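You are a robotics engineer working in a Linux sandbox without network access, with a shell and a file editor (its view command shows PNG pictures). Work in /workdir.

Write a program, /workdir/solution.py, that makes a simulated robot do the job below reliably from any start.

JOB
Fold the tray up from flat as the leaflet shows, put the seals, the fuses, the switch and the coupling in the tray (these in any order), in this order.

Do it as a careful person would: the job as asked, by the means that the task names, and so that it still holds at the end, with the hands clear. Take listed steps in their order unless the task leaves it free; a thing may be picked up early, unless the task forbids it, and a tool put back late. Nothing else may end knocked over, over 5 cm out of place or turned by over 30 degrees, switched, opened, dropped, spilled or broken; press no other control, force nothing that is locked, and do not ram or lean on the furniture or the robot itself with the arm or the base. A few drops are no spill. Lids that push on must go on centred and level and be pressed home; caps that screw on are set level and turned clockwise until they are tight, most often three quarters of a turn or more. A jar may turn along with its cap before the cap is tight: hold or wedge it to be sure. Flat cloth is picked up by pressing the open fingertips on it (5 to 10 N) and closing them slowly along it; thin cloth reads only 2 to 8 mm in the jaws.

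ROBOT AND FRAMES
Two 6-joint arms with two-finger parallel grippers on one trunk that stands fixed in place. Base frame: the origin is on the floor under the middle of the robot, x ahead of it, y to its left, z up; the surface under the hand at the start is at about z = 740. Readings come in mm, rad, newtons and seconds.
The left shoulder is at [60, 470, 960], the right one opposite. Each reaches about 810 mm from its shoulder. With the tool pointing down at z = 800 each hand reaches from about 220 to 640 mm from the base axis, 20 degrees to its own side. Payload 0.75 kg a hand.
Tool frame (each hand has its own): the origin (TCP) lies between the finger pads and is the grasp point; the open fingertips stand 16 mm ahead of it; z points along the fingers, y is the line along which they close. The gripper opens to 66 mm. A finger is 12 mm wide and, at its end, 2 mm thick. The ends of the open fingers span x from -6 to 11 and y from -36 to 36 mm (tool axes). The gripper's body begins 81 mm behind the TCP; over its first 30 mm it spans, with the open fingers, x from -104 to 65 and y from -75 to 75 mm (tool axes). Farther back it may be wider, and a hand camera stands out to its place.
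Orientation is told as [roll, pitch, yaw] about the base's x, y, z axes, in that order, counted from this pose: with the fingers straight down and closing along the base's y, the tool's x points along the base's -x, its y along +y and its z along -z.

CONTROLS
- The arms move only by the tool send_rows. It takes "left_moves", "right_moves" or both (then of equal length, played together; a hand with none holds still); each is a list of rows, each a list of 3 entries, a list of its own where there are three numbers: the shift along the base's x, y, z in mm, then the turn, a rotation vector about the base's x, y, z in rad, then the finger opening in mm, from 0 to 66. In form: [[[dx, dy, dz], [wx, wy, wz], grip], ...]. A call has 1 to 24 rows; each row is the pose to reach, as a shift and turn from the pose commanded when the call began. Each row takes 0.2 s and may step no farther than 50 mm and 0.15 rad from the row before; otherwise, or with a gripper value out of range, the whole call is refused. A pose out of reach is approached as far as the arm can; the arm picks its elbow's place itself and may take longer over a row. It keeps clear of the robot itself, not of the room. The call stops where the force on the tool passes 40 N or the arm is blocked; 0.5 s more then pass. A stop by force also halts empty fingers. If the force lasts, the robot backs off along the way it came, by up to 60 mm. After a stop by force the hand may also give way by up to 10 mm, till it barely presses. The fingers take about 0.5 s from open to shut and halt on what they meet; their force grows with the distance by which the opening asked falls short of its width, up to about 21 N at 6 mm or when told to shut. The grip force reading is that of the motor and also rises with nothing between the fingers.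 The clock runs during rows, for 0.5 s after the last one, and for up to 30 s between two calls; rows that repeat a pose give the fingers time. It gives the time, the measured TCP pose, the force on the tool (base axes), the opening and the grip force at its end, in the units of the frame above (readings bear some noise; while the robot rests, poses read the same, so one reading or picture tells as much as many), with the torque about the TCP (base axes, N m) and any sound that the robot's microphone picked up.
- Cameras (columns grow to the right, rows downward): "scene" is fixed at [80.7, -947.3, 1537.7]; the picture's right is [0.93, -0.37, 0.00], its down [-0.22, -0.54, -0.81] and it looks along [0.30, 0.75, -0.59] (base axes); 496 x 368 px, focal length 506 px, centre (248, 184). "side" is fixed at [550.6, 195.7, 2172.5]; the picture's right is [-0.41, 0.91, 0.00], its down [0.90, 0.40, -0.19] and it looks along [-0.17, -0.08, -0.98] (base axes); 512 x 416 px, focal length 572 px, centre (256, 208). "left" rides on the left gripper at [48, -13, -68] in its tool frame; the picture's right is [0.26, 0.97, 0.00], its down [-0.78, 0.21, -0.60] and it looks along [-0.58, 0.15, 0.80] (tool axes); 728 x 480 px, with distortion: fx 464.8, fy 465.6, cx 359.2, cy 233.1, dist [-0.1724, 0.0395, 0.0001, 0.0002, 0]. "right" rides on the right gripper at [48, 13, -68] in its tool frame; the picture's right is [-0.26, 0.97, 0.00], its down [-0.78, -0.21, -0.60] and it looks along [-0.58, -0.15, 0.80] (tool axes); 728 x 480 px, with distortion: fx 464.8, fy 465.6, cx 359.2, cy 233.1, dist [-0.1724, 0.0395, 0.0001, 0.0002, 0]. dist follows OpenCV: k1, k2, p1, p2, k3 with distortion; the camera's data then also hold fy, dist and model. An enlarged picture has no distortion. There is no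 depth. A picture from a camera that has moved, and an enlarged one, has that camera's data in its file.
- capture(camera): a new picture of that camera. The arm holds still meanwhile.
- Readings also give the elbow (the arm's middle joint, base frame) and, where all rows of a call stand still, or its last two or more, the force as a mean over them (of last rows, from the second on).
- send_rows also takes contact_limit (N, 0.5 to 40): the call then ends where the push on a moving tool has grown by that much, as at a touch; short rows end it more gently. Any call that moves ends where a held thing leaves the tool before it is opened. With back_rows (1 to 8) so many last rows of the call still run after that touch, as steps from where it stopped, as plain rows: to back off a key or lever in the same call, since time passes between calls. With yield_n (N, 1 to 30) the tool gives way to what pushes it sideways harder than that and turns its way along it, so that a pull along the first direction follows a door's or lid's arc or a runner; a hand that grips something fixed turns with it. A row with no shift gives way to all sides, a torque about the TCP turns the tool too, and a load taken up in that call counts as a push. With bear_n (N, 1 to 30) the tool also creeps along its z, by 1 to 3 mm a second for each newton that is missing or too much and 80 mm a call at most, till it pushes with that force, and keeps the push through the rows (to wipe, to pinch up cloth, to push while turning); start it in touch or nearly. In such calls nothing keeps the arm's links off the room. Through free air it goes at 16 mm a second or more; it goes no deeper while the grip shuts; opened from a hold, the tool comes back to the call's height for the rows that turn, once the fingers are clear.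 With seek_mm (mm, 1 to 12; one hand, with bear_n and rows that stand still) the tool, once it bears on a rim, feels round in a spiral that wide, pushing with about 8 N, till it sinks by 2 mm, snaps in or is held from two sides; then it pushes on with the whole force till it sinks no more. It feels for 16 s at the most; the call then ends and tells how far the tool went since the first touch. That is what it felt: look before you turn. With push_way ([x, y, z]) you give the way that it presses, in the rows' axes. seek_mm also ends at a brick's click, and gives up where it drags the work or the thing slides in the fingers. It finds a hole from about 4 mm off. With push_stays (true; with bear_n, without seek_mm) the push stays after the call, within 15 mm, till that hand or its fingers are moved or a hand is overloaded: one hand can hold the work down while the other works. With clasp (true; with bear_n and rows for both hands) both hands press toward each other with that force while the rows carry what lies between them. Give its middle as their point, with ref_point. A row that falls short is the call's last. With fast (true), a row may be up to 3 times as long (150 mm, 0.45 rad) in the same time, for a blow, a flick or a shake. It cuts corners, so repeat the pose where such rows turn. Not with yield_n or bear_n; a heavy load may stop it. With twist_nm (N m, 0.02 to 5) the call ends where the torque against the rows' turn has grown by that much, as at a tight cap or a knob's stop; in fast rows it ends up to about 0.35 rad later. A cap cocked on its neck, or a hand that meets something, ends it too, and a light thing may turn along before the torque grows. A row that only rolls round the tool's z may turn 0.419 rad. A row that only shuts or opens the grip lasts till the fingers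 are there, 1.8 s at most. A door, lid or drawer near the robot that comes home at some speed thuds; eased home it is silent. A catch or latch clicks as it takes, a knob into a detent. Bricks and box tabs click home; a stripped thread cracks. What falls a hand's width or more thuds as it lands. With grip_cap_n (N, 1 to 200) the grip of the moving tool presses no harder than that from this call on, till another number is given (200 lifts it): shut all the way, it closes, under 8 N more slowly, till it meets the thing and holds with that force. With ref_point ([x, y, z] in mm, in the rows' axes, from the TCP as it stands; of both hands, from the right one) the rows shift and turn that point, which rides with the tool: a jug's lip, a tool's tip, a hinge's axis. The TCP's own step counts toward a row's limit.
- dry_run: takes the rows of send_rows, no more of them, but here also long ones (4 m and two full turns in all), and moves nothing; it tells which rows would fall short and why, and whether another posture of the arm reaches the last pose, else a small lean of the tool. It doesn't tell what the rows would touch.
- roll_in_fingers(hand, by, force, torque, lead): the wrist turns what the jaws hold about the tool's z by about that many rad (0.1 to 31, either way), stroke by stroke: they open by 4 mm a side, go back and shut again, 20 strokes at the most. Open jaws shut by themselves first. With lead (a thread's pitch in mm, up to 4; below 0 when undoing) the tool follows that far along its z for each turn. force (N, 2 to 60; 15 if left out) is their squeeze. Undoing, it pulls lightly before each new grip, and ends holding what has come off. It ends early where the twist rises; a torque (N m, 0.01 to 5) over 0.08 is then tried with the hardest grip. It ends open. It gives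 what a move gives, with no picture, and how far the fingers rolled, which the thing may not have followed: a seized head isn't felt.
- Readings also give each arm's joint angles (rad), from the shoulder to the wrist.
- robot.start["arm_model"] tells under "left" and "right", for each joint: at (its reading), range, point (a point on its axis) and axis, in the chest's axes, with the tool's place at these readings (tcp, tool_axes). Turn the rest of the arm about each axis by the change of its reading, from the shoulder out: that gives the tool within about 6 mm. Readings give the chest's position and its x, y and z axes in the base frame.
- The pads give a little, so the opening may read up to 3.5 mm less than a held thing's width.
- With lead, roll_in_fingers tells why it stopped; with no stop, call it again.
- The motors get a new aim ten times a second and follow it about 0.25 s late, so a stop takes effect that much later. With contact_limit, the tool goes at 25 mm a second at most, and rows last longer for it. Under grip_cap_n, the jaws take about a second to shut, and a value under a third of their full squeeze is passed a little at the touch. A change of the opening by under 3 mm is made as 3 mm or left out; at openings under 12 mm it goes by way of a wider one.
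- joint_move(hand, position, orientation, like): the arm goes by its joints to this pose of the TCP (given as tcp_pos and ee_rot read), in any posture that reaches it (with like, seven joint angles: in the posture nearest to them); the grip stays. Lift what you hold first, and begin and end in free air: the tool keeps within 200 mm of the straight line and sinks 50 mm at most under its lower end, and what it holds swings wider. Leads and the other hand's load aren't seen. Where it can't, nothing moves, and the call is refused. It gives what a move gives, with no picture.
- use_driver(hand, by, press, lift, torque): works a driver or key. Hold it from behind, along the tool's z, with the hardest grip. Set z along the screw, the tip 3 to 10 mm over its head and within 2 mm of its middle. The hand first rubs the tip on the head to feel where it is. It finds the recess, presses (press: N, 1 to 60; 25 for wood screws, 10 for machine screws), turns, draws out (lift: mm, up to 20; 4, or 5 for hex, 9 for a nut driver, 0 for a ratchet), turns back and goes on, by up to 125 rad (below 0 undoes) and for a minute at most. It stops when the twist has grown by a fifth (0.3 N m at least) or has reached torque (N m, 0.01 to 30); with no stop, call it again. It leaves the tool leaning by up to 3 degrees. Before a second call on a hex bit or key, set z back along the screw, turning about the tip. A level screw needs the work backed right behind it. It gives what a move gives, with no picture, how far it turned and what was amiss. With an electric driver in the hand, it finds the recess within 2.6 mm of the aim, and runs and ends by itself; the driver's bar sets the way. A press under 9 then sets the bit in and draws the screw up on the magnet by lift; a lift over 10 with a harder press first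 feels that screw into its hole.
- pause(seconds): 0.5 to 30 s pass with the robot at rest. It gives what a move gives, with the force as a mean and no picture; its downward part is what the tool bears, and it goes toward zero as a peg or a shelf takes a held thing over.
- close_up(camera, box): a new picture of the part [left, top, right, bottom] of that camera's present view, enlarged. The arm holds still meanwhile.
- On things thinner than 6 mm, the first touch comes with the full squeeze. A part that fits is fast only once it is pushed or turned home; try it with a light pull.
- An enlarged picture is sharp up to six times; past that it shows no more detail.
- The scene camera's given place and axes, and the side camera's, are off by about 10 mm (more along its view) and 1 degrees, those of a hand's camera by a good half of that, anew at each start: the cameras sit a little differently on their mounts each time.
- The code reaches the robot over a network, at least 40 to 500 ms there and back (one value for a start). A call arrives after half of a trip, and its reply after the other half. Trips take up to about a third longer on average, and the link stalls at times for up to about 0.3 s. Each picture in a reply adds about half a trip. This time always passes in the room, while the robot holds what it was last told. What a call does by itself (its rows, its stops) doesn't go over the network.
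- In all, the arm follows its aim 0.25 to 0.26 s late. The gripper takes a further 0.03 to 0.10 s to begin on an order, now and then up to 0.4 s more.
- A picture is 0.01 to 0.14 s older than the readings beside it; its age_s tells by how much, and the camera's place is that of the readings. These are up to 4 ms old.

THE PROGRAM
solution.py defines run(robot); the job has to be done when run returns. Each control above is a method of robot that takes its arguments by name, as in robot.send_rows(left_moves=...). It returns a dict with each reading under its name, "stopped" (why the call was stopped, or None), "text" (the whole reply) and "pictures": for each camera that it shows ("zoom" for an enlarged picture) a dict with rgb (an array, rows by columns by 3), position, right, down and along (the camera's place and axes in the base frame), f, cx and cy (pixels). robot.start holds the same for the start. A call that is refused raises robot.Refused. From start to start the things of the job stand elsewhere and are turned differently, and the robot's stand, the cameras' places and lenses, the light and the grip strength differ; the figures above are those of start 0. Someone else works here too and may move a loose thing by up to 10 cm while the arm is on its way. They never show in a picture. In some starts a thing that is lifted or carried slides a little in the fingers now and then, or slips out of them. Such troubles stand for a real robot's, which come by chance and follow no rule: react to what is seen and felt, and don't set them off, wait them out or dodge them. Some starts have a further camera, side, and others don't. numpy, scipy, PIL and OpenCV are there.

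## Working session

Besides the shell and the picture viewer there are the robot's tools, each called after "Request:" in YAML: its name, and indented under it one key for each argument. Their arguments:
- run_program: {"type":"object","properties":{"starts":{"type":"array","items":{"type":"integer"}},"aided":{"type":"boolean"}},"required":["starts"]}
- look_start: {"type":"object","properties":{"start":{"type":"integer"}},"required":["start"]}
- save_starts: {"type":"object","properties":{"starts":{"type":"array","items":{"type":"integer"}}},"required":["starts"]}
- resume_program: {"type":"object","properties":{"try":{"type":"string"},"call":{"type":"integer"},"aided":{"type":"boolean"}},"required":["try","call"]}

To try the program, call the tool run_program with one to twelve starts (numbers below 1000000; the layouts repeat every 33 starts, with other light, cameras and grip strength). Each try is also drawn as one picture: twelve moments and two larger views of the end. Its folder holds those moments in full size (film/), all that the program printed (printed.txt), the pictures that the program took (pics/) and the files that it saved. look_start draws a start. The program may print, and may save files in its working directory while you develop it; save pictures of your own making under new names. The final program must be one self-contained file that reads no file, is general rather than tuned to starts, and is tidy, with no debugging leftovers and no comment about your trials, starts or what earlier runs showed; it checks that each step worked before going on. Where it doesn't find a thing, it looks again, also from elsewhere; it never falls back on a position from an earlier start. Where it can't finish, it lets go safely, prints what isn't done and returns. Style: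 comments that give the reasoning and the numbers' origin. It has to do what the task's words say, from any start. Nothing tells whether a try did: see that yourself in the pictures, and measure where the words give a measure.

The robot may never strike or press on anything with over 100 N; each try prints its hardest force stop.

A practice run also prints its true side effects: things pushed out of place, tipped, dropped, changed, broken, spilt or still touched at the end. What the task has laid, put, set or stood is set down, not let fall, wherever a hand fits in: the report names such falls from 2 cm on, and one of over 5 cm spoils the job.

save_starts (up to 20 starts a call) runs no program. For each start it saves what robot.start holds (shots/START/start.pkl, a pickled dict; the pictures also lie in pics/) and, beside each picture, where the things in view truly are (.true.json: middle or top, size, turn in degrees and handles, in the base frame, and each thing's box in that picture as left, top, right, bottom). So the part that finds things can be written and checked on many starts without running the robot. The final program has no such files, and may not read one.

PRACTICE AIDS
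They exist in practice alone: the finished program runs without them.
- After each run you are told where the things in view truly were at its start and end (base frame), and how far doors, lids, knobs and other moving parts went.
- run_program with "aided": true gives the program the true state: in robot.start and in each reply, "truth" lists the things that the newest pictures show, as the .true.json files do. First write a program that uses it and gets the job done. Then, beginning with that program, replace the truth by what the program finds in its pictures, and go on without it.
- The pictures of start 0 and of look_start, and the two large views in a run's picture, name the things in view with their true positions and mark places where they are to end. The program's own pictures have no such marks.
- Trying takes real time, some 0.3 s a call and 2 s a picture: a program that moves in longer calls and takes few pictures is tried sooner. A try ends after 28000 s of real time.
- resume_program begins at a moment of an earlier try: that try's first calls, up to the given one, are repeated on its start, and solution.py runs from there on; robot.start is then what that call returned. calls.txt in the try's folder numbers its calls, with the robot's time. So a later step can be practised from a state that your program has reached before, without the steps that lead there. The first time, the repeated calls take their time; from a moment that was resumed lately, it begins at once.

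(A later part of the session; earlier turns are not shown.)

```bash
cd /workdir && cat src/60_fold.py
```

```text
# ---------------------------------------------------------------- folding strokes

YIELD = 15.0  # degrees up to which a crease springs all the way back


def kept(bend):
    """The angle that a crease keeps after it was bent this far."""
    return 0.62 * (bend - YIELD)


class Stroke:
    """One way for one hand to do a step: its key poses (the first in free air), the card's points at each of
    them, whether the fingers are meant to touch that card, and a cost (in mm of clearance) for being second best."""
    card, touches, cost = (), True, 0.0


def lowest_corner(R):
    """The tool x of that corner of a fingertip (which spans x = -1 to 9) that is lowest."""
    return 4 - 5 * np.clip(R[2, 0] * 20, -1, 1)


class Hold(Stroke):
    """The shut fingers pin a flat panel to the bench, leaning out of the other hand's way."""

    PRESS = 18.0  # N; with the joints' friction on top, much more trips the robot's 40 N stop
    touches = False

    def __init__(self, arm, tray, spot, lean, spin, card):
        R = tray.hand((0, -arm.side * np.sin(lean), -np.cos(lean)), (0, arm.side, 0)) @ rot_z(spin)
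        self.arm, self.pose = arm, Pose(tray.at(*spot, CARD), R, 0, (lowest_corner(R), 0, 0))
        self.keys, self.card = [self.pose.but(85 * UP), self.pose.but(push=-self.PRESS * UP)], [(), card]
        self.cost = 10 * lean + abs(spin) + abs(spot[1]) / 6 * (abs(spot[1]) < HALF_LENGTH)

    def press(self, rig):
        rig.travel(self.arm, self.keys[0])
        rig.move({self.arm: self.pose.but(7 * UP)}, 15)
        rig.move({self.arm: [self.pose, self.keys[1]]}, 3)
        self.eased = 0
        self.ease(rig, 30)

    def ease(self, rig, limit):
        """Keep the reading under this limit. The motors can slacken by some 10 N before the joints' friction lets the press fall."""
        arm, cut = self.arm, min(self.arm.force - limit + 2, 12 - self.eased)
        if arm.force > limit and cut > 0:
            self.eased += cut
            rig.play({arm: [(arm.aim - arm.give(arm.goal_q, self.pose.but(push=-cut * UP)), arm.goal, arm.goal_q, arm.lag)]})

    def lift(self, rig):
        rig.move({self.arm: [self.pose, self.pose.but(6 * UP)]}, 3)
        rig.move({self.arm: self.keys[0]})


class HoldWall(Hold):
    """The jaws sit astride a long wall and keep it upright, while their tips pin the floor."""

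    touches = True

    def __init__(self, arm, tray, side, y, lean, flip, card):
        R = gripping(arm, tray, lean, flip)
        self.arm, self.pose = arm, Pose(tray.at(side * HALF_WIDTH, y * arm.side, CARD), R, 0, (lowest_corner(R), 0, 0))
        # A wall that leans out by 12 degrees has its top 11 mm from there.
        self.open = self.pose.but(tray.way(4 * side, 0, 6), 34)
        self.keys, self.card = [self.open.but(80 * UP), self.pose.but(push=-self.PRESS * UP)], [(), card]
        self.cost = 10 * lean + y / 6

    def press(self, rig):
        rig.travel(self.arm, self.keys[0])
        rig.move({self.arm: self.open}, 15)
        rig.settle(self.arm, 1.0, axes=(0, 1))
        rig.move({self.arm: [self.pose.but(4 * UP)] * 7}, grip_cap_n=5)
        rig.move({self.arm: [self.pose, self.keys[1]]}, 3)
        rig.move({self.arm: [self.keys[1]] * 2}, grip_cap_n=12)
        self.eased = 0
        self.ease(rig, 30)

    def lift(self, rig):
        rig.move({self.arm: [self.pose] + [self.pose.but(3 * UP, 24)] * 3}, 3)
        rig.move({self.arm: self.pose.but(85 * UP, 24)}, 15)


def wall_holds(arm, tray, side, card):
    return [HoldWall(arm, tray, side, y, lean, flip, card) for y in (10, 35, 55) for lean in (0.2, 0.4, 0.55, 0.7) for flip in (1, -1)]


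def floor_holds(arm, tray, x, ys, card):
    return [Hold(arm, tray, (x, y * arm.side), lean, spin, card)
            for y in ys for lean in (0.2, 0.4, 0.55, 0.7) for spin in (0, np.pi / 2, -np.pi / 2, np.pi)]


class StartEar(Stroke):
    """The flat blank offers only its 3 mm edge. One finger presses next to an ear's crease, the other
    squeezes the ear's end, and the hand rolls about the first: friction takes the ear along."""

    PRESS, SQUEEZE = 17.0, 5.0  # N; the ear needs 0.7 N, and a harder squeeze pops the soft pad off the edge
    LEVEL, ROLL = -2.2, 32.0    # degrees; the first puts the outer fingertip just over the bench
    WIDTH = 62.5

    def __init__(self, arm, tray, side, lean, flip):
        self.arm, self.ear = arm, ("ear", side, arm.side)
        self.spot, self.axis = tray.at(88 * side, EAR_CREASE * arm.side, CARD), tray.way(arm.side, 0, 0)
        # The hand leans, if it must, along the crease toward its shoulder.
        back = self.axis * np.sign(self.axis @ (arm.shoulder - self.spot))
        self.R = tool_axes(-np.cos(lean) * UP - np.sin(lean) * back, flip * back)
        self.outer = np.sign(self.R[:, 1] @ tray.way(0, arm.side, 0))
        self.keys = [self.pose(self.LEVEL).but(80 * UP)] + [self.pose(a, self.PRESS) for a in np.linspace(self.LEVEL, self.ROLL, 4)]
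        self.cost = 20 * abs(lean)

    def pose(self, roll, press=0.0, gap=66, span=66):
        return Pose(self.spot, turn(self.axis * rad(roll)) @ self.R, gap,
                    (lowest_corner(self.R), -self.outer * span / 2, 0), -press * UP)

    def work(self, rig):
        arm, roll = self.arm, self.LEVEL
        rig.travel(arm, self.keys[0])
        rig.move({arm: self.pose(roll).but(8 * UP)})
        rig.settle(arm, 1.0, axes=(0, 1))
        rig.move({arm: [self.pose(roll), self.keys[1]]}, 3)
        rig.move({arm: [self.pose(roll, self.PRESS, 0, self.WIDTH)] * 6}, grip_cap_n=self.SQUEEZE)
        while roll < self.ROLL and arm.gap > self.WIDTH - 14:
            roll = min(roll + 12, self.ROLL)
            rig.move({arm: self.pose(roll, self.PRESS, 0, self.WIDTH)}, 6)
        # Open and roll back before rising, or the outer finger hooks the ear.
        rig.move({arm: [self.pose(roll, 0, 0, arm.gap), self.pose(roll, 0, 66, arm.gap).but(3 * UP)]}, 8)
        rig.move({arm: [self.pose(roll).but(3 * UP), self.pose(self.LEVEL).but(5 * UP)]}, 12)
        rig.move({arm: self.keys[0]})


def ear_starts(arm, tray, side):
    return [StartEar(arm, tray, side, lean, flip) for lean in (0, 0.15, -0.15, 0.3, -0.3, 0.45) for flip in (1, -1)]


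def dragging(tray, goal, lift):
    """The motion, as a turn and a shift for t from 0 to 1, that slides the tray to another place."""
    def motion(t):
        now = Frame(*tray.numbers + np.clip(1.5 * t - 0.25, 0, 1) * (goal.numbers - tray.numbers))
        R = now.R @ tray.R.T
        return R, now.origin - R @ tray.origin + lift * min(1, 6 * t, 0.15 + 6 * (1 - t)) * UP
    return motion


def tipping(tray, panel, angle):
    """The motion that tips the tray about a panel's crease while that panel lies still."""
    _, crease, out = CREASES[panel]

    def motion(t):
        R = turn(tray.way(np.cross(UP, out)) * rad(angle * t))
        return R, tray.at(crease) - R @ tray.at(crease)
    return motion


class Grip(Stroke):
    """The jaws take hold of the card and move the tray."""

    def __init__(self, arm, pose, width, squeeze, motion, card, entry=None):
        self.arm, self.pose, self.width, self.squeeze, self.motion = arm, pose, width, squeeze, motion
        self.entry, self.done = entry or pose, 0   # done: how far the motion has gone
        self.keys = [self.entry.but(70 * UP)] + [self.moved(t, pose.gap) for t in np.linspace(0, 1, 4)]
        self.card = [()] + [card @ R.T + shift for R, shift in map(motion, np.linspace(0, 1, 4))]

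    def moved(self, t, gap=0):
        R, shift = self.motion(t)
        return Pose(R @ self.pose.point + shift, R @ self.pose.R, gap, self.pose.at)

    def holds(self):
        return self.width - 4 < self.arm.gap < self.width + 4

    def arrive(self, rig):
        rig.move({self.arm: self.entry}, 4)
        rig.settle(self.arm, 1.0)

    def take(self, rig):
        arm = self.arm
        rig.travel(arm, self.keys[0])
        rig.move({arm: self.entry.but(20 * UP)})
        rig.settle(arm, 1.0)
        self.arrive(rig)
        rig.move({arm: [self.pose] + [self.moved(0)] * 4}, 6, grip_cap_n=5)
        rig.move({arm: [self.moved(0)] * 2}, grip_cap_n=self.squeeze)
        return self.holds()

    def carry(self, rig, start, end):
        rig.move({self.arm: [self.moved(t) for t in np.linspace(start, end, 13)[1:]]}, 10)
        self.done = end

    def let_go(self, rig):
        open_ = self.arm.goal.but(gap=self.pose.gap)
        rig.move({self.arm: [open_] * 3})
        self.leave(rig)
        rig.move({self.arm: open_.but(70 * UP)}, 15)

    def leave(self, rig):
        pass


def gripping(arm, tray, lean, flip):
    """Tool axes for jaws that close across the tray, leaning toward their own end of it."""
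    return tray.hand((0, -arm.side * np.sin(lean), -np.cos(lean)), (0, flip * arm.side, 0))


class EarGrip(Grip):
    """A started ear stands clear of the end wall beside it, so the jaws can take it by its two side edges.
    The slit between the two is a little narrower than a fingertip, which jams there if it is too low."""

    OVER = 2.2  # mm over the end wall; where the jaws take it, the ear's edge is 3 to 6 mm over it

    def __init__(self, arm, tray, side, lean, flip, motion, card):
        R = gripping(arm, tray, lean, flip)
        pose = Pose(tray.at(92.5 * side, (134 + 15 * lean) * arm.side, CARD + self.OVER), R, 62, (lowest_corner(R), 0, 0))
        super().__init__(arm, pose, 45, 11, motion, card)
        self.tray, self.cost = tray, 20 * abs(lean)

    def arrive(self, rig):
        """The cameras give the height only to 2 mm, so the inner finger feels for the end wall."""
        arm = self.arm
        rig.move({arm: self.pose.but(-(self.OVER + 2.5) * UP)}, 3)
        self.pose = self.pose.but(np.clip(arm.where(self.pose.at)[2] - TABLE - CARD, -2.5, 2.5) * UP)
        rig.move({arm: self.pose}, 3)
        rig.settle(arm, 0.6, axes=(2,))

    def leave(self, rig):
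        """If the blank rises with the open jaws, it is put back, and the other hand holds it down."""
        arm, low = self.arm, self.arm.goal
        before = rig.look(arm)
        rig.move({arm: low.but(30 * UP)}, 15)
        if came_along(before, rig.look(arm), low.tip):
            rig.move({arm: low}, 8)
            R, shift = self.motion(self.done)
            tray = Frame(*(R @ self.tray.origin + shift)[:2], self.tray.yaw + rotvec(R)[2], self.tray.folds)
            _, strokes = rig.choose([self], floor_holds(rig.other(arm), tray, 0, (-30, 10, 50), tray.card_points()))
            if not strokes:
                raise Failed("the blank sticks to a finger")
            strokes[1].press(rig)
            rig.move({arm: low.but(30 * UP)}, 8)
            strokes[1].lift(rig)


def ear_grips(arm, tray, side, motion):
    card = tray.card_points()
    return [EarGrip(arm, tray, side, lean, flip, motion, card) for lean in (0, 0.15, 0.3, -0.15) for flip in (1, -1)]


def wall_grips(arm, tray, side, motion):
    grips, card = [], tray.card_points()
    for y, lean, flip in itertools.product((45, 80), (0.1, 0.3, 0.5, 0.7), (1, -1)):
        pose = Pose(tray.on(("wall", side), side * (WALL_EDGE - 9), y * arm.side, CARD / 2), gripping(arm, tray, lean, flip), 30, (4, 0, -8))
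        grips.append(Grip(arm, pose, 2, 15, motion, card))
        grips[-1].cost = 10 * lean + y / 20
    return grips


def tipped_points(tray, panel, motion):
    """Points on the rims of all that rises while this panel is pinned."""
    def rises(name):
        return name is None or name != panel and rises(CREASES[name][0])
    rims = np.vstack([tray.on(name, RIMS[name]) for name in SHAPES if rises(name)])
    points = np.vstack([rims @ R.T + shift for R, shift in map(motion, (0, 0.5, 1))])
    return points[points[:, 2] > TABLE + 8]


def drag(grip, rig):
    if grip.take(rig):
        grip.carry(rig, 0, 1)
    grip.let_go(rig)


def tip_up(grip, rig, hold):
    """A crease is too stiff to be bent by friction on a flat panel's edge. So one hand pins the panel and
    the other tips the rest of the tray up: that gives the crease a set, and the panel stands off the bench."""
    if grip.take(rig):
        hold.press(rig)
        grip.carry(rig, 0, 1)
        grip.carry(rig, 1, 0.4)
        hold.lift(rig)
        grip.carry(rig, 0.4, 0.02)
    grip.let_go(rig)


class PushWall(Stroke):
    """One open finger, slanted like a ramp, takes a long wall round its crease. An ear that was started would
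    prop itself on the end wall from 100 degrees on, so the other finger bends it back while the wall is upright."""

    RAMP, GAP, DEPTH = 0.2, 50.0, 11.0
    FORCE, PRELOAD = 4.0, 3.0  # N: what bends the crease, and the push toward it that keeps the edge on the ramp
    UPRIGHT = 92.0

    def __init__(self, arm, tray, side, y, lean, flip, bend):
        self.arm, self.tray, self.side, self.y, self.bend = arm, tray, side, y, bend
        self.wall = "wall", side
        self.start = deg(tray.folds[self.wall])
        self.R = turn(tray.way(0, side * self.RAMP, 0)) @ gripping(arm, tray, lean, flip)
        self.finger = vec(lowest_corner(self.R), np.sign(self.R[:, 1] @ tray.way(side, 0, 0)) * self.GAP / 2, 0)
        self.swing = [self.swung(a) for a in vec(0, 1, 2, 3, 3, 2, 1, 0) * np.pi / 6] if bent_in(tray, side, arm.side) else []
        way = ([(a, self.pose(a)) for a in (self.start, (self.start + self.UPRIGHT) / 2)] + [(self.UPRIGHT, pose) for pose in self.swing[1:4]]
               + [(a, self.pose(a)) for a in (self.UPRIGHT, (self.UPRIGHT + bend) / 2, bend)])
        self.keys = [self.pose(self.start, 9).but(75 * UP)] + [pose for _, pose in way]
        self.card = [()] + [tray.card_points([{self.wall: a}]) for a, _ in way]
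        self.cost = 10 * lean + abs(y) / 12

    def swung(self, angle):
        """The hand has rolled about the finger that holds the wall up; a quarter turn bends the ear 25 degrees out."""
        upright, outer = self.pose(self.UPRIGHT), np.sign(self.finger[1])
        R = self.R @ rot_z(angle * outer * np.sign(self.R[:, 0] @ self.tray.way(0, self.arm.side, 0)))
        aside = self.tray.way(self.side * (np.cos(angle) + 5 * np.sin(angle)), 0, 0)   # a fingertip is 2 by 10 mm
        return Pose(upright.point + aside - 6 * np.sin(angle) * UP, R, self.GAP, (4, outer * (self.GAP / 2 + 1), 0), upright.push)

    def pose(self, angle, off=0.0):
        tray = self.tray.folded({self.wall: angle})
        R = tray.panel(self.wall)[0]
        load = 0 if off else np.clip((angle - self.start) / YIELD, 0, 1)
        push = load * (self.FORCE * R[:, 2] - self.PRELOAD * np.clip((70 - angle) / 30, 0, 1) * self.side * R[:, 0])
        if angle < 90 - deg(self.RAMP):
            # The wall's edge rides on the finger's face, above the tip,
            depth = min(self.DEPTH + 8 * load * np.clip((75 - angle) / 25, 0, 1), (WALL_EDGE - HALF_WIDTH) * np.sin(rad(angle)) - 2)
            return Pose(tray.on(self.wall, self.side * (WALL_EDGE + off), self.y, 0), self.R, self.GAP, self.finger - depth * UP, push)
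        # and later the tip bears on the wall's back, at last as far out as is safe, for the longer lever.
        depth = np.interp(angle, (100, 124), (self.DEPTH, 6))
        return Pose(tray.on(self.wall, self.side * (WALL_EDGE - depth), self.y, -off), self.R, self.GAP, self.finger, push)

    def reached(self):
        x, _, z = self.tray.local(self.arm.where(self.finger)) - (self.side * HALF_WIDTH, 0, CARD / 2)
        return deg(np.arctan2(z, self.side * x) + CARD / 2 / np.hypot(x, z))

    def work(self, rig, hold):
        arm = self.arm
        hold.press(rig)
        rig.travel(arm, self.keys[0])
        rig.move({arm: self.pose(self.start, 9)}, 15)
        rig.move({arm: [self.pose(a) for a in np.linspace(self.start, self.UPRIGHT, 19)]}, 4)
        if self.swing:
            rig.move({arm: self.swing})
        aim = min(124, self.bend)
        rig.move({arm: [self.pose(a) for a in np.linspace(self.UPRIGHT, aim, 9)]}, 4)
        # From here on the ears bear on the end walls, and each degree asked for adds up to a newton to both hands' readings.
        while aim < self.bend + 32 and self.reached() < self.bend - 1.5 and arm.force < 34:
            hold.ease(rig, 30)
            aim += np.clip(min(self.bend - self.reached(), 35 - arm.force), 3, 12)
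            rig.move({arm: self.pose(aim)}, 3)
        rest = kept(self.bend) - 8
        rig.move({arm: [self.pose(a, 0.1) for a in np.arange(self.bend - 10, rest, -10)] + [self.pose(rest, 12)]}, 10)
        rig.move({arm: arm.goal.but(60 * UP)})
        hold.lift(rig)


def bent_in(tray, side, end):
    return tray.angle("ear", side, end) > 5


def wall_pushes(arm, tray, side, ys, bend):
    return [PushWall(arm, tray, side, y * arm.side, lean, flip, bend) for y in ys for lean in (0.1, 0.3, 0.5) for flip in (1, -1)]


def ear_turns(arm, tray, side, bend):
    """Pushed from behind, an ear tilts its wall inward and digs into the end wall; so the jaws take it by its
    faces and turn with it. They hold it 48 mm out, where the inner finger still fits beside the wall at the end.
    Where the wrist can't roll that far, the open jaws come down already turned by `lead` degrees.
    The wall leans out a little meanwhile, which keeps the ear off the floor, and as it would stay
    that way, it is last pulled upright by pressing the ear down."""
    ear, wall, spot = ("ear", side, arm.side), ("wall", side), (side * 98, arm.side * 153, CARD / 2)
    grips = []
    for lead, flip in itertools.product((0, 20, 35), (1, -1)):
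        start = deg(tray.folds[ear]) + lead
        R0, shift0 = tray.folded({ear: start}).panel(ear)

        def motion(t, start=start, R0=R0, shift0=shift0):
            R, shift = tray.folded({ear: np.interp(t, (0, 2 / 3, 0.89), (start, bend, kept(bend))),
                                    wall: np.interp(t, (0, 0.2, 0.86, 0.97), (tray.angle(*wall), 85.5, 85.5, 95))}).panel(ear)
            return R @ R0.T, shift - R @ R0.T @ shift0
        R = tool_axes(-side * R0[:, 0], flip * R0[:, 1])
        grips.append(Grip(arm, Pose(R0 @ spot + shift0, R, 36, (4, 0, 0)), 2, 8, motion, np.zeros((0, 3)),
                          Pose(tray.on(ear, spot), R, 36, (4, 0, 0))))
        grips[-1].cost = lead / 5
    return grips


def turn_ear(grip, rig, hold):
    hold.press(rig)
    if grip.take(rig):
        for third in range(3):
            grip.carry(rig, third / 3, (third + 1) / 3)
    grip.let_go(rig)
    hold.lift(rig)


class RollEnd(Stroke):
    """The shut fingers scoop an end flap up and push its inner wall over the ears. The jaws open on the way, so
    that one finger backs the outer wall while the tip of the other takes the inner wall down, and then close on both."""

    WIDE = 47.0  # the opening at which both fingers first touch
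    LOW = 12.0   # the tabs scrape over the floor at the end, and jam unless they are pushed from this low
    DOWN = 7.0   # N: the outer pad rubs down the outer wall while the jaws close

    def __init__(self, arm, tray, lean, tilt, flip):
        self.arm, self.tray, self.lean, self.tilt, self.flip = arm, tray, lean, tilt, flip
        end = arm.side
        outer, curl = tray.angle("outer", end), tray.angle("top", end) + tray.angle("inner", end)
        # The flap's way, as pairs of the outer wall's angle and the curl of the other two creases (180 is home).
        if curl > 45:
            # A flap that has sprung back half curled is taken between the open jaws.
            first = self.pose(outer, curl)
            entry = Pose(first.point + 14 * UP, first.R, 66, (4, 33 * np.sign(first.at[1]), 0))
            curl = min(curl + 12, 160)
            self.scoop, self.closing = [], [(angle, curl) for angle in np.linspace(outer, 90, 5)]
        else:
            # Till it stands, the outer wall leaves the other two creases an eighth of the bend.
            entry, curl = Pose(tray.at(0, (INNER_EDGE + 14) * end, 8), self.hand(lean), 0, (4, 0, 0)), 47
            self.scoop, self.closing = [(angle, angle / 7.3) for angle in np.linspace(4, 90, 21)] + [(90, c) for c in range(17, 48, 5)], []
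        self.closing += [(90, c) for c in np.arange(curl + 7, 181, 7)]
        self.keys = ([entry.but(80 * UP), entry] + [self.pose(*angles) for angles in self.scoop[1::9] + self.closing[::7]]
                     + [self.pinch(rad(lean), self.LOW) for lean in (0, 12)])
        self.cost = 20 * abs(tilt) + 20 * (0.75 - lean)

    def hand(self, lean):
        return turn(self.tray.way(0, self.tilt, 0)) @ self.tray.hand((0, -self.arm.side * np.sin(lean), -np.cos(lean)), (self.flip, 0, 0))

    def pose(self, outer, curl):
        end, slope = self.arm.side, outer + curl
        top = np.clip(curl - 13, curl / 2, 99)  # the top crease gives first, till the top lies on the ears
        tray = self.tray.folded({("outer", end): outer, ("top", end): top, ("inner", end): curl - top})
        point = tray.on(("inner", end), 0, (INNER_CREASE + np.interp(curl, (60, 150), (33, 43))) * end, 0)
        point[2] = max(point[2], TABLE + self.LOW * (curl > 90))
        lean = min(self.lean, np.interp(curl, (60, 90, 110, 125), (self.lean, 0.38, 0.1, 0)) + rad(90 - outer))
        across = 1 + (point - tray.at(0, HALF_LENGTH * end, CARD / 2)) @ tray.panel(("outer", end))[0][:, 2]
        gap = across / np.sin(rad(outer) + lean) if curl > 60 else np.interp(slope, (55, 85), (0, self.WIDE))
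        R = self.hand(lean)
        # It takes 1 N to raise the outer wall and 3 N to curl the rest; once both fingers touch, only their rubbing is left.
        push = (tray.panel(("inner", end))[0][:, 2] * np.interp(slope, (15, 40, 95, 115, 150, 180), (0, 1, 1, 3, 3, 0))
                - UP * np.interp(slope, (150, 180, 230), (0, 3, self.DOWN)))
        return Pose(point, R, gap, (4, -np.sign(R[:, 1] @ self.tray.way(0, end, 0)) * gap / 2, 0), push)

    def pinch(self, lean, height):
        """The shut jaws sit astride the doubled wall, their tips at this height, and lean inward about its top."""
        end, depth = self.arm.side, END_HEIGHT - height
        R = self.hand(-lean)
        gap = END_THICKNESS * np.cos(lean) + (depth + END_THICKNESS * np.sin(lean)) * np.tan(lean)
        outer = np.sign(R[:, 1] @ self.tray.way(0, end, 0))
        return Pose(self.tray.at(0, (HALF_LENGTH + 1.1) * end, END_HEIGHT), R, 0, (4, outer * gap / 2, -depth), -self.DOWN * UP)

    def work(self, rig, hold):
        arm = self.arm
        hold.press(rig)
        rig.travel(arm, self.keys[0])
        rig.move({arm: [self.keys[1]] + [self.pose(*angles) for angles in self.scoop]}, 12, grip_cap_n=200)
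        try:
            self.close(rig, hold)
        finally:
            # Only the widest opening lets go of a flap that springs back; the hand rises as the inner finger swings down.
            slack = Pose(*arm.true_tool())
            rig.move({arm: [slack] * 2 + [slack.but(4 * UP, 30)] + [slack.but(10 * UP, 66)] * 4})
            rig.move({arm: slack.but(80 * UP, 66)}, 15)

    def close(self, rig, hold):
        arm, clicks = self.arm, rig.clicks
        # In one call: between two, the robot would take the closing fold for a thing that slips out.
        rig.move({arm: [self.pose(*angles) for angles in self.closing] + [self.pinch(0, self.LOW)] * 3}, 30)
        hold.lift(rig)
        # The tabs now stand over their slots. Leaning the jaws levers them down.
        rig.move({arm: [arm.goal] * 3}, grip_cap_n=12)
        height = max(self.tray.local(arm.where())[2], self.LOW - 3)
        for lean in (4, 8, 12) * (arm.gap < 18):
            if rig.clicks < clicks + 2:
                rig.move({arm: self.pinch(rad(lean), height)}, 4)


def end_rolls(arm, tray):
    return [RollEnd(arm, tray, lean, tilt, flip) for lean in (0.75, 0.6) for tilt in (0, -0.2, 0.2) for flip in (1, -1)]


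class PressEnd(Stroke):
    """The shut fingertips press on top of a doubled wall: that clicks its tabs if they haven't yet, and squares the fold."""

    PRESS = 17.0  # N; the tabs take about 5

    def __init__(self, arm, tray, tilt, spin):
        self.arm = arm
        R = turn(tray.way(0, tilt, 0)) @ tray.hand(-UP, (0, 1, 0)) @ rot_z(spin)
        self.top = Pose(tray.at(0, (HALF_LENGTH - 4) * arm.side, END_HEIGHT + 2.5), R, 0, (4, 0, 0))
        self.keys = [self.top.but(70 * UP), self.top.but(push=-self.PRESS * UP)]
        self.cost = 20 * abs(tilt) + 5 * abs(np.sin(spin))   # best with the tips' breadth across the wall

    def work(self, rig):
        arm, top = self.arm, self.top
        rig.travel(arm, self.keys[0])
        rig.move({arm: [top.but(28 * UP), top.but(8 * UP)]}, 15)
        rig.settle(arm, 0.8, axes=(0, 1))
        rig.move({arm: [top] + [top.but(push=-share * self.PRESS * UP) for share in (0.3, 0.6, 0.8, 1, 1)]}, 3)
        rig.move({arm: [top, top.but(8 * UP)]}, 3)
        rig.move({arm: self.keys[0]})


def end_presses(arm, tray):
    return [PressEnd(arm, tray, tilt, spin) for tilt in (0, -0.2, 0.2) for spin in np.arange(4) * np.pi / 2]
```

```bash
cd /workdir && cat src/65_plan.py src/70_parts.py
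```

```text
# ---------------------------------------------------------------- what to fold next

# Degrees from which a panel counts as started (a finger gets at it), as standing, as turned in.
STARTED, STANDING, TURNED = 7.0, 72.0, 62.0


class Step:
    """A planned step: its strokes, their score, and the tray that it should leave behind."""

    def __init__(self, name, work, choice, after):
        self.name, self.work, (self.score, self.strokes), self.after = name, work, choice, after

    def do(self, rig):
        self.work(self.strokes[0], rig, *self.strokes[1:])


def best(steps):
    return max(steps, key=lambda step: step.score, default=Step("go on", None, (-np.inf, None), None))


def stands(tray, side):
    """Turning the ears in lets a wall sink back a little; the end walls set that right."""
    return tray.angle("wall", side) > (STANDING - 10 if max(tray.angle("ear", side, end) for end in SIGNS) > 45 else STANDING)


def handles(arm, tray, motion, sides=SIGNS):
    """Grips on the standing walls, or else on the ears that are started."""
    walls = [side for side in sides if stands(tray, side)]
    ears = [side for side in sides if tray.angle("wall", side) < STARTED < tray.angle("ear", side, arm.side)]
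    return ([grip for side in walls for grip in wall_grips(arm, tray, side, motion)]
            or [grip for side in ears for grip in ear_grips(arm, tray, side, motion)])


def plan_slide(rig, tray, place):
    after = Frame(*place.numbers, tray.folds)
    # A blank that is held by an ear is lifted there, so that the fingertips don't scrape along the bench.
    lift = 1 if any(stands(tray, side) for side in SIGNS) else 14
    return best(Step("slide the tray within reach", drag, rig.choose(handles(arm, tray, dragging(tray, after, lift))), after)
                for arm in rig.arms)


def plan_wall_tip(rig, tray, side):
    wall, steps = ("wall", side), []
    motion = tipping(tray, wall, 52)
    for arm in rig.arms:
        grips, other = handles(arm, tray, motion, [-side]), rig.other(arm)
        if grips:
            pins = floor_holds(other, tray, 88 * side, (-10, 20, 50, 80), tipped_points(tray, wall, motion))
            steps.append(Step("lift a long wall", tip_up, rig.choose(grips, pins), tray.folded({wall: 22})))
    return best(steps)


def plan_wall_push(rig, tray, side):
    wall, steps = ("wall", side), []
    # A started ear has to be straightened by the hand at its own end; if both are, the first hand does only that.
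    needed = [arm for arm in rig.arms if bent_in(tray, side, arm.side)]
    bend = 157 if len(needed) < 2 else 96
    pushes, pins = ((88,), (-30, -10, 10)) if needed else ((45, 70, 92), (10, 30, 50))
    card = tray.card_points([{wall: a} for a in (90, (90 + bend) / 2, bend)])
    for arm in needed or rig.arms:
        # On the way the end walls bend the ears outward.
        ears = {("ear", side, end): -30 for end in SIGNS} if bend > 100 else {("ear", side, arm.side): -5}
        choice = rig.choose(wall_pushes(arm, tray, side, pushes, bend), floor_holds(rig.other(arm), tray, -12 * side, pins, card))
        steps.append(Step("stand a long wall up", PushWall.work, choice, tray.folded({wall: kept(bend), **ears})))
    return best(steps)


def plan_ear_turn(rig, tray, arm, side):
    pins = floor_holds(rig.other(arm), tray, 0, (10, 40, 70), tray.card_points())
    return Step("turn an ear in", turn_ear, rig.choose(ear_turns(arm, tray, side, 165), pins), tray.folded({("ear", side, arm.side): 86}))


def plan_end(rig, tray, arm):
    end, other = arm.side, rig.other(arm)
    outer = "outer", end
    if tray.angle(*outer) < STARTED:
        motion = tipping(tray, outer, 38)
        pins = floor_holds(arm, tray, 0, [135], tipped_points(tray, outer, motion))
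        return Step("lift an end wall", tip_up, rig.choose(handles(other, tray, motion), pins), tray.folded({outer: 16}))
    if tray.shut(end):
        return Step("press an end wall home", PressEnd.work, rig.choose(end_presses(arm, tray)), tray.folded(end_folds(end, HOME)))
    # A long wall that leans out holds its ear too high for the fold to close over it.
    side, card = min(SIGNS, key=lambda side: tray.angle("wall", side)), tray.card_points()
    choice = rig.choose(end_rolls(arm, tray), wall_holds(other, tray, side, card) if tray.angle("wall", side) < 86 and not tray.shut(-end) else [])
    if not choice[1]:
        choice = rig.choose(end_rolls(arm, tray), floor_holds(other, tray, 0, (10, 40, 60), card))
    return Step("roll an end wall over the ears", RollEnd.work, choice, tray.folded(end_folds(end, CAUGHT)))


def near(tray, place):
    return norm(tray.origin - place.origin) < 22 and abs(tray.yaw - place.yaw) < rad(7)


def plan_first_wall(rig, tray, place):
    """While the blank is flat, only a started ear gives a hold: to slide it to its place, and to tip it."""
    def by_ear(tray):
        if near(tray, place):
            return best(plan_wall_tip(rig, tray, side) for side in SIGNS)
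        return plan_slide(rig, tray, place)
    direct = by_ear(tray)
    if direct.strokes:
        return direct
    starts = []
    for arm, side in itertools.product(rig.arms, SIGNS):
        if tray.angle("ear", side, arm.side) < STARTED:
            step = Step("lift an ear", StartEar.work, rig.choose(ear_starts(arm, tray, side)), tray.folded({("ear", side, arm.side): 12}))
            if step.strokes:
                step.score = min(step.score, by_ear(step.after).score)
                starts.append(step)
    return best([direct] + [step for step in starts if step.score > -np.inf])


def plan_fold(rig, tray, place):
    """The next step in the leaflet's order: long walls, ears, end walls. None when the tray is done."""
    walls = [side for side in SIGNS if not stands(tray, side)]
    lifted = [side for side in walls if tray.angle("wall", side) > STARTED]
    arms = [arm for arm in rig.arms if not tray.shut(arm.side) or tray.angle("top", arm.side) < HOME - 4]
    ears = [(arm, side) for arm in arms for side in SIGNS if tray.angle("ear", side, arm.side) < TURNED]
    if len(walls) == 2 and not lifted:
        return plan_first_wall(rig, tray, place)
    if not (walls or arms):
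        return None
    # The first end closes only if one wall is nearly upright and the other is held so. While pushing them on helps, it is done.
    low, high = sorted(SIGNS, key=lambda side: tray.angle("wall", side))
    if not walls and len(ears) == 4 and not rig.doubt:
        walls = lifted = [side for side, least in ((high, 84), (low, 79)) if tray.angle("wall", side) < least]

    def plan(tray):
        if walls:
            return plan_wall_push(rig, tray, lifted[0]) if lifted else plan_wall_tip(rig, tray, walls[0])
        return plan_ear_turn(rig, tray, *ears[0]) if ears else plan_end(rig, tray, arms[0])
    step = plan(tray)
    # A tray that has strayed is slid back if the step has much more room there.
    if step.score < 0 and plan(Frame(*place.numbers, tray.folds)).score > step.score + 12:
        return best([step, plan_slide(rig, tray, place)])
    return step


def forecast(rig, tray, place):
    """All the steps that fold the tray if each goes as planned, up to one that can't be done."""
    steps = []
    while tray and len(steps) < 20:
        step = plan_fold(rig, tray, place)
        steps += [step] if step else []
        tray = step.after if step and step.strokes else None
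    return steps
# ---------------------------------------------------------------- moving the parts

# Places in the tray (which is 130 by 200 mm inside), each part lying across it. They leave 15 mm for a finger
# between two parts, and 30 mm at the ends, where the finger has grown thick by the height of the wall.
PLACES = {"seals": (3, 45), "switch": (2, -7), "fuses": (25, -54), "coupling": (-29, -54)}


class Carry(Stroke):
    """The jaws take a part across its width, and set it down with its middle at `spot`, turned by `spin`."""

    SQUEEZE = 9.0  # N: ten times a part's weight, and light enough for a carton
    touches = False

    def __init__(self, arm, part, yaw, lean, play, spot, spin, height, card):
        self.arm, self.part, self.spot, self.spin = arm, part, spot, spin
        pads = max(part.height - 11, 11) * UP
        R = rot_z(yaw) @ rot_y(lean) @ FINGERS_DOWN
        self.pick = Pose(part.base + pads, R, part.width + play, (4, 0, -4))
        self.place = Pose(spot + pads, rot_z(spin) @ R, part.width + 6, self.pick.at)
        self.way = []
        for t in np.linspace(0, 1, 6):
            point = self.pick.point + t * (self.place.point - self.pick.point)
            self.way.append(Pose((*point[:2], TABLE + height + pads[2]), rot_z(t * spin) @ R, part.width, self.pick.at))
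        self.keys = [aimed_at(part.base + part.height / 2 * UP, R, 125), self.pick] + self.way + [self.place]
        self.card = [card] * len(self.keys)
        self.cost = 25 * abs(lean) + abs(spin) + (20 - play) / 3

    def holds(self):
        return self.part.width - 5 < self.arm.gap < self.part.width + 3

    def work(self, rig):
        arm, part = self.arm, self.part
        rig.move({arm: [self.way[0].but(gap=self.pick.gap), self.pick.but(24 * UP)]})
        rig.settle(arm, 1.0)
        rig.move({arm: self.pick.but(8 * UP)}, 6)
        if arm.where(self.pick.at)[2] < arm.goal.point[2] + 3.5:   # else a finger has come down on something
            rig.move({arm: self.pick}, 4)
            rig.move({arm: [self.pick.but(gap=0)] * 7}, grip_cap_n=self.SQUEEZE)
        if not self.holds():
            rig.move({arm: [arm.goal.but(gap=self.pick.gap)] * 3 + [self.way[0].but(gap=self.pick.gap)]}, 15)
            return
        try:
            rig.move({arm: [pose.but(gap=0) for pose in [self.pick.but(10 * UP)] + self.way]}, 16)
            rig.move({arm: self.place.but(34 * UP, 0)}, 12)
            rig.settle(arm, 1.0, axes=(0, 1))
            rig.move({arm: [self.place.but(6 * UP, 0), self.place.but(gap=0), self.place.but(gap=0, push=-3 * UP)]}, 5)
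        except Failed:
            part.fallen = True
            if self.holds():   # not to be let fall
                rig.shift(arm, (self.pick.point[2] - 5 - arm.where(self.pick.at)[2]) * UP, 0, contact_limit=12)
            raise
        held = self.holds()
        part.fallen |= not held
        rig.move({arm: [self.place] * 3 + [self.place.but(30 * UP)]}, 8)
        rig.move({arm: self.way[-1].but(25 * UP, self.place.gap)})
        if held:
            part.base, part.yaw = self.spot, part.yaw + self.spin


def places(part, tray, others):
    """Spots in the tray for a part: its own first, then others, as far as no other part is in the way."""
    own, play = vec(*PLACES[part.name]), HALF_WIDTH - 10 - part.LENGTH / 2
    spare = sorted(itertools.product((0, play, -play), range(-66, 67, 12)), key=lambda spot: norm(spot - own))
    spots = [tray.at(*spot, CARD) for spot in (own, *spare)]
    return [spot for spot in spots if all(other.distance(part.put(spot, tray.yaw).footprint()).min() > 4 for other in others)]


def carries(arm, part, spot, goal, height, card):
    """Ways to bring a part to a spot so that it lies at the yaw `goal`, either way round, its underside `height` over the bench on the way."""
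    options = []
    for yaw in part.grip_yaws():
        least = wrap(goal - yaw, np.pi)
        options += [Carry(arm, part, yaw, lean, play, spot, spin, height, card) for spin in (least, least - np.sign(least) * np.pi)
                    for lean in (0, 0.25, -0.25, 0.5, -0.5) for play in (20, 8)]
    return options


class Pull(Stroke):
    """Where no grip reaches a part, the shut fingertips, which can lean any way, press on its top and draw it along the bench."""

    PRESS = 7.0  # N: enough to be sure of the touch in spite of the joints' friction
    touches = False

    def __init__(self, arm, part, spot, lean, roll, card):
        self.arm, self.part, self.spot = arm, part, spot
        out = part.base - arm.shoulder
        # At the end of its reach the hand has to lean far; it rights itself as the part comes nearer, or the wrist would stretch.
        gained = max(norm(out) - norm(spot - arm.shoulder), 0)
        seeing, first, last = (looking(np.arctan2(out[1], out[0]), a, roll) for a in (min(lean, 0.5), lean, max(lean - gained / 220, min(lean, 0.4))))
        self.start, self.end = (Pose(base + part.height * UP, R, 0, (lowest_corner(first), 0, 0)) for base, R in ((part.base, first), (spot, last)))
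        self.keys = [aimed_at(self.start.point, seeing, 125), self.start.but(30 * UP),
                     *(pose.but(push=-self.PRESS * UP) for pose in (self.start, self.end)), self.end.but(70 * UP)]
        self.card, self.cost = [card] * len(self.keys), 15 * abs(lean) + abs(roll)

    def work(self, rig):
        arm = self.arm
        rig.move({arm: [self.keys[1], self.start.but(10 * UP)]})
        rig.settle(arm, 1.5)
        rig.move({arm: [self.start, self.keys[2]]}, 3)
        rig.move({arm: self.keys[3]}, 6)
        rig.move({arm: [self.end, self.end.but(8 * UP)]}, 3)
        rig.move({arm: self.keys[4]})
        self.part.base = self.spot


def pulls(arm, part, spot, card):
    return [Pull(arm, part, spot, lean, roll, card) for lean in (-0.4, -0.2, 0, 0.25, 0.5, 0.7, 0.8, 0.9, 1.0, 1.1)
            for roll in (0, np.pi / 2, -np.pi / 2, np.pi)]


def plan_move(rig, tray, part, spots, yaw, height):
    """A stroke that carries a part to the first of these spots that a hand can serve, or else pulls it to where one can."""
    def choose(options, *arguments):
        _, strokes = max((rig.choose(options(arm, *arguments, rig.room.card)) for arm in rig.arms), key=lambda choice: choice[0])
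        return strokes and strokes[0]
    for spot in spots[:12]:
        if carry := choose(carries, part, spot, yaw, height):
            return carry
    things = np.vstack([tray.on(name, RIMS[name]) for name in SHAPES] + [other.footprint() for other in rig.room.parts])
    for length, angle in itertools.product((45, 80, 120, 160, 210) if spots else (), np.arange(12) * np.pi / 6):
        way = [part.put(part.base + t * length * rot_z(angle)[:, 0], part.yaw) for t in (0.25, 0.5, 0.75, 1)]
        spot = way[-1].base
        # Not toward the bench's edges; and as it may lag, a grip has to reach it after three quarters of the way.
        if (spot[0] >= min(part.base[0], 400) and abs(spot[1]) <= max(abs(part.base[1]), 420)
                and min(step.distance(things).min() for step in way) > 8
                and all(choose(carries, step, spots[0], yaw, height) for step in way[2:]) and (pull := choose(pulls, part, spot))):
            return pull
    raise OutOfReach(f"neither hand gets at the {part.name}")
```

```bash
cd /workdir && cat src/80_job.py src/90_run.py src/dev.py b.sh
```

```text
# ---------------------------------------------------------------- the job

class Job:
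    def __init__(self, robot):
        self.rig = Rig(robot)
        self.tray = None    # as last seen
        self.place = None   # where it is to be folded
        self.bench = None   # spots where a part can be set aside
        self.parts = [Switch("switch"), Seals("seals"), Fuses("fuses"), Coupling("coupling")]
        self.packed = []
        self.clicked = dict.fromkeys(SIGNS, False)   # for each end: whether its tabs were heard to click,
        self.pressed = dict.fromkeys(SIGNS, 0)       # and how often it was pressed
        self.folded = False

    # ---- finding things

    def overview(self, again=False):
        rig, views = self.rig, []
        for poses in zip(*(survey_poses(arm, again) for arm in rig.arms)):
            rig.glide(dict(zip(rig.arms, poses)))
            views += [rig.look(arm) for arm in rig.arms]
        rig.glide({arm: survey_poses(arm)[0] for arm in rig.arms})
        rig.glide({arm: rest_pose(arm) for arm in rig.arms})
        return views

    def calibrate_on(self, blank):
        """Returns whether the pictures agree. The left hand has a second turn, which shows if the blank was moved meanwhile."""
        rig, sightings = self.rig, []
        poses = {arm: iter(calibration_poses(arm, blank)) for arm in rig.arms}
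        for arm, wanted in ((rig.left, 3), (rig.right, 8), (rig.left, 10)):
            had = len(sightings)
            while len(sightings) < wanted and (pose := next(poses[arm], None)):
                if rig.clearance(arm, pose) > 25:
                    rig.glide({arm: pose})
                    sighting = Sighting(rig.look(arm), blank)
                    # A fit that is farther off than the readings and the first look can be has found the wrong edges.
                    if sighting.miss < 0.45 and norm(blank.at(sighting.place) - sighting.view.place) < 85:
                        sightings.append(sighting)
            rig.glide({arm: rest_pose(arm)})
            if 2 * (len(sightings) - had) < wanted - had:
                return False
        self.tray, misses = calibrate(rig.arms, sightings, blank)
        if misses.max() > 5:
            del sightings[misses.argmax()]
            self.tray, misses = calibrate(rig.arms, sightings, blank)
        for arm in rig.arms:
            rig.resync(arm, arm.aim, 66)
        return misses.max() < 5

    def survey(self):
        """Find the blank, calibrate both arms on it, and then place the leaflet and the parts."""
        rig = self.rig
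        for arm in rig.arms:
            rig.jump(arm, survey_poses(arm)[0])
        for attempt in range(4):
            views = self.overview(attempt % 2)
            blank = slide_to_fit(views, Frame(400, 0, 0), 220, range(-88, 89, 4))
            rig.room.leaflet = find_leaflet(views)
            if card_share(views, blank) > 0.65 and self.calibrate_on(blank):
                break
            for arm in rig.arms:
                arm.errors = np.zeros(18)
                rig.resync(arm, arm.aim, 66)
        else:
            raise Failed("the cameras don't find the blank")
        views = [View(view.data, view.arm, view.q) for view in views]
        rig.room.leaflet, (rig.room.front, self.bench) = find_leaflet(views), find_bench(views)
        if not all([part.find(views, self.tray, 4) for part in self.parts]):
            views = self.overview(again=True)
            for part in self.parts:
                if part.base is None:
                    part.find(views, self.tray, 6)
        # Both arms have most room 370 to 400 mm ahead, but the near wall has to lie on the bench to be pinned.
        x = max(np.clip(self.tray.origin[0], 370, 400), rig.room.front + WALL_EDGE + 5)
        self.place = max((Frame(x + dx, 0, 0) for dx in (0, 12, -12, 24)),
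                         key=lambda place: sum(step.score for step in forecast(rig, self.tray, place)))

    def watch(self):
        """A picture of the tray from each of its ends."""
        rig = self.rig
        rig.rest()
        rig.glide({arm: max(watching_poses(arm, self.tray), key=lambda pose: min(rig.clearance(arm, pose), 25)) for arm in rig.arms})
        views = [rig.look(arm) for arm in rig.arms]
        rig.glide({arm: rest_pose(arm) for arm in rig.arms})
        return views

    def observe(self, *expected):
        """See where the tray is, how it is folded, and whether a part near it has moved."""
        guesses = [*expected, self.tray]
        self.tray = guesses[0]
        for attempt in range(4):
            views, aimed = self.watch(), self.tray
            self.tray, share = track(views, guesses)
            if share < (0.45 if self.folded else 0.8):   # parts in the tray hide up to 4/10 of its card
                self.tray = slide_to_fit(self.overview(attempt % 2), guesses[0], 260, range(-60, 61, 4))
            elif norm(self.tray.origin - aimed.origin) < 60:
                break
            guesses = [Frame(*self.tray.numbers, guess.folds) for guess in guesses]
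        else:
            raise Failed("the tray isn't in sight")
        # Whether the tabs are home hardly shows, but it is heard.
        for end in SIGNS:
            if self.tray.shut(end):
                home = self.pressed[end] >= (1 if self.clicked[end] else 3)
                self.tray = self.tray.folded(end_folds(end, HOME if home else CAUGHT))
            else:
                self.clicked[end], self.pressed[end] = False, 0
        for part in self.parts:
            part.find(views, self.tray, 1.5)
        self.note_room()
        return views

    def note_room(self, but=None):
        room = self.rig.room
        room.parts = [part for part in self.parts if part.base is not None and part is not but]
        room.card = np.vstack([self.tray.card_points(), np.zeros(3)])

    def search(self, part):
        self.rig.rest()
        if not any(part.find(self.overview(again), self.tray, 6) for again in (False, True)):
            raise Failed(f"no picture shows the {part.name}")
        return True

    # ---- moving parts

    def move_part(self, part, spots, yaw, height):
        """Bring a part to one of these spots, after a look at it from just above."""
        rig, seen = self.rig, False
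        for _ in range(10):
            self.note_room(but=part)
            stroke, was = plan_move(rig, self.tray, part, spots, yaw, height), part.base
            arm = stroke.arm
            rig.rest([rig.other(arm)])
            if norm(arm.goal.tip - stroke.keys[0].tip) > 15 or not np.allclose(arm.goal.R, stroke.keys[0].R, atol=0.15):
                rig.travel(arm, stroke.keys[0])
            if seen:
                stroke.work(rig)
                if isinstance(stroke, Carry):
                    return
                seen = False
            else:
                if not part.find([rig.look(arm)], self.tray, 6):
                    self.search(part)
                seen = norm(part.base - was) < 15

    def clear_way(self):
        """Set aside one part that lies where the tray or a hand is going to pass. Returns whether there was one."""
        rig, tray = self.rig, self.tray
        rig.room.parts = []
        steps = [step for step in forecast(rig, tray, self.place) if step.strokes]
        if not steps:
            return False
        blank = np.vstack([rim * scale for rim in RIMS.values() for scale in (1, 0.5)])
        card = np.vstack([tray.moved(*t * (steps[-1].after.numbers - tray.numbers)).at(blank) for t in np.linspace(0, 1, 6)])
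        hands = [stroke.balls for step in steps for stroke in step.strokes]
        middles = np.vstack([card] + [balls[0] for balls in hands])
        radii = np.concatenate([np.full(len(card), 12.0)] + [balls[1] for balls in hands])
        known = [part for part in self.parts if part.base is not None]
        for part in sorted(known, key=lambda part: -abs(part.base[1])):
            if (part.distance(middles) - radii).min() < 6:
                spots = [spot for spot in self.bench if spot[1] * part.base[1] > 0
                         and (norm(middles - spot - 15 * UP, axis=1) - radii).min() > part.LENGTH / 2 + 45
                         and all(other.distance(spot) > part.LENGTH / 2 + 40 for other in known if other is not part)]
                with contextlib.suppress(OutOfReach):   # then the steps have to keep clear of it
                    self.move_part(part, sorted(spots, key=lambda spot: norm(spot - part.base))[:24:3], 0, 45)
                    rig.rest()
                    return True
        rig.rest()
        return False

    def attempt(self, what, work):
        """Do some work; if it is cut short, get the hands clear. Returns what the work returns, else None."""
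        try:
            return work()
        except Failed as trouble:
            print(f"While trying to {what}: {trouble}")
            self.rig.withdraw()

    # ---- the two halves of the job

    def fold_further(self):
        """Make room for the next step, do it, and see what came of it."""
        rig, before = self.rig, self.tray
        for _ in range(8):
            if not self.attempt("make room", self.clear_way):
                break
        self.note_room()
        step = plan_fold(rig, before, self.place)
        if step is None:
            self.folded = True
            return
        if not step.strokes or rig.doubt > 5:
            raise Failed(f"found no way to {step.name}")
        clicks = rig.clicks
        self.attempt(step.name, lambda: step.do(rig))
        rig.room.card = np.vstack([rig.room.card, step.after.card_points()])
        end = step.strokes[0].arm.side
        self.clicked[end] |= rig.clicks > clicks
        self.pressed[end] += step.work is PressEnd.work
        self.observe(step.after)
        rig.doubt = 0 if self.tray.distance(step.after) < self.tray.distance(before) else rig.doubt + 1

    def pack(self, part):
        """Put a part in the tray, and see that it and the others lie in there."""
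        def work():
            if part.base is None:
                self.search(part)
            self.move_part(part, places(part, self.tray, self.packed), self.tray.yaw, 72)
        self.attempt(f"pack the {part.name}", work)
        # The walls hide some of a part, so that its outline fits less well than on the bench.
        if part.find(self.observe(), self.tray, 6) or self.attempt(f"find the {part.name}", lambda: self.search(part)):
            self.packed.append(part)
        self.packed = [other for other in self.packed if inside(self.tray, other.base)]
        self.rig.doubt = 0 if part in self.packed else self.rig.doubt + 1

    def do(self):
        self.survey()
        for _ in range(45):   # sixteen steps if all goes well
            if not self.folded:
                self.fold_further()
        if not self.folded:
            raise Failed("the folds don't hold")
        for _ in range(6):
            for part in self.parts:
                if part not in self.packed:
                    self.pack(part)

    def undone(self):
        return ["fold the tray"] * (not self.folded) + [f"put the {part.name} in the tray" for part in self.parts if part not in self.packed]


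def run(robot):
    job = Job(robot)
    try:
        job.do()
    except Failed as trouble:
        print("Can't go on:", trouble)
        with contextlib.suppress(Failed):
            job.rig.withdraw()
    print("Not done: " + "; ".join(job.undone()) if job.undone() else "The tray is folded, and the four parts lie in it.")


import pickle,time,base64
np.set_printoptions(precision=1,suppress=True,linewidth=170)
LOG=open('log.txt','w')
def say(*a): print(*a,file=LOG,flush=True)
TRUTH={}
def truth_of(r):
    for t in r.get('truth',[]) or []: TRUTH[t['name']]=t
def true_tray():
    t=TRUTH; c=t['tray']['centre']; return Frame(c[0],c[1],wrap(rad(t['tray']['yaw']+90),np.pi))
def true_folds(tray,T=None):
    f={}; T=T or TRUTH
    for s,a in((1,'back'),(-1,'front')):
        f['wall',s]=T.get(f'tray {a} wall',{}).get('now',0)
        for e,b in((1,'left'),(-1,'right')):
            f['ear',s,e]=T.get(f'tray {b} {a} ear',{}).get('now',0)
            for k,n in(('outer','outer wall'),('top','wall top'),('inner','inner wall')): f[k,e]=T.get(f'tray {b} {n}',{}).get('now',0)
    return tray.folded(f)
def short(name): return name[0][0]+''.join('+' if s>0 else '-' for s in name[1:])
def state(tray): return '%.1f %.1f %.1f '%(*tray.numbers[:2],deg(tray.yaw))+' '.join('%s=%.0f'%(short(n),deg(a)) for n,a in tray.folds.items() if abs(a)>.02)
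class Counter:
    def __init__(s,r,n): s.r=r; s.n=n; s.t=0; s.start=r.start; s.Refused=r.Refused; truth_of(r.start)
    def __getattr__(s,k):
        f=getattr(s.r,k)
        def g(**kw):
            s.n+=1; r=f(**kw); truth_of(r); s.t=r.get("t",s.t)
            F=[norm(r.get(h+'_wrist_force',0)) for h in('left','right')]
            if max(F)>33: say('   force call',s.n,'%.0f %.0f'%tuple(F))
            if r.get('stopped'): say('   !! STOP call',s.n,k,r['stopped'])
            for l in r['text'].split('\n'):
                if "short" in l or "heard" in l or "out of reach" in l: say('   !! call',s.n,l[:200])
            return r
        return g
def pack(v): return dict(data={k:(cv2.imencode('.png',x)[1] if k=='rgb' else x) for k,x in v.data.items()},arm=v.arm.name,q=v.q,errors=v.arm.errors,white=v.arm.white)
def unpack(d,arms=None):
    a=arms[d['arm']] if arms else Arm(d['arm']); a.q,a.errors,a.white=d['q'],d['errors'],d['white']
    return View({**d['data'],'rgb':cv2.imdecode(d['data']['rgb'],1)},a,a.q)
def keep(name,views,**more): pickle.dump(dict(views=[pack(v) for v in views],truth=dict(TRUTH),**more),open(name+'.vw','wb'))
def felt(arm):
    "force that the hand puts on things, from how far the joints lie behind their aims"
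    q=arm.q; lo,hi=arm.slack(q); tau=(arm.aim-q-(lo+hi)/2)*STIFFNESS; w=1/((hi-lo)/2*STIFFNESS)
    pts=np.array([p+R@(arm.goal.at+TIP*UP) for p,R in map(arm.forward,q+np.vstack([np.zeros(6),1e-5*np.eye(6)]))]); J=(pts[1:]-pts[0])/1e-5
    return np.linalg.lstsq(J*w[:,None],tau*w,rcond=None)[0]
def tell(rig,arm,tray,tag=''):
    g=arm.goal; say('  ',tag,arm.name[0],'at',tray.local(arm.where(g.at)),'want',tray.local(g.point),'felt',tray.R.T@felt(arm),'gap',arm.gap)
def peek(rig,arm,box=(0,0,728,480)):
    r=rig.robot.close_up(camera=arm.name,box=list(box))
    return ' '.join('%s=%.1f'%(''.join(w[0] for w in v['name'].split()[1:]),v['now']) for v in sorted(r.get('truth',[]),key=lambda v:v['name']) if 'now' in v and abs(v['now'])>.3)+' @%s'%[v['centre'] for v in r.get('truth',[]) if v['name']=='tray']
# usage: sh b.sh [checkpoint files]  -> solution.py = src + dev + e.py + sk.py (one-off experiment)
cd /workdir; cat src/[0-9]*.py src/dev.py e.py sk.py > solution.py
if [ -n "$1" ]; then echo "CK=[]" >> solution.py; for f in "$@"; do echo "CK.append('$(base64 -w0 $f)')" >> solution.py; done; fi
python3 -m py_compile solution.py
```

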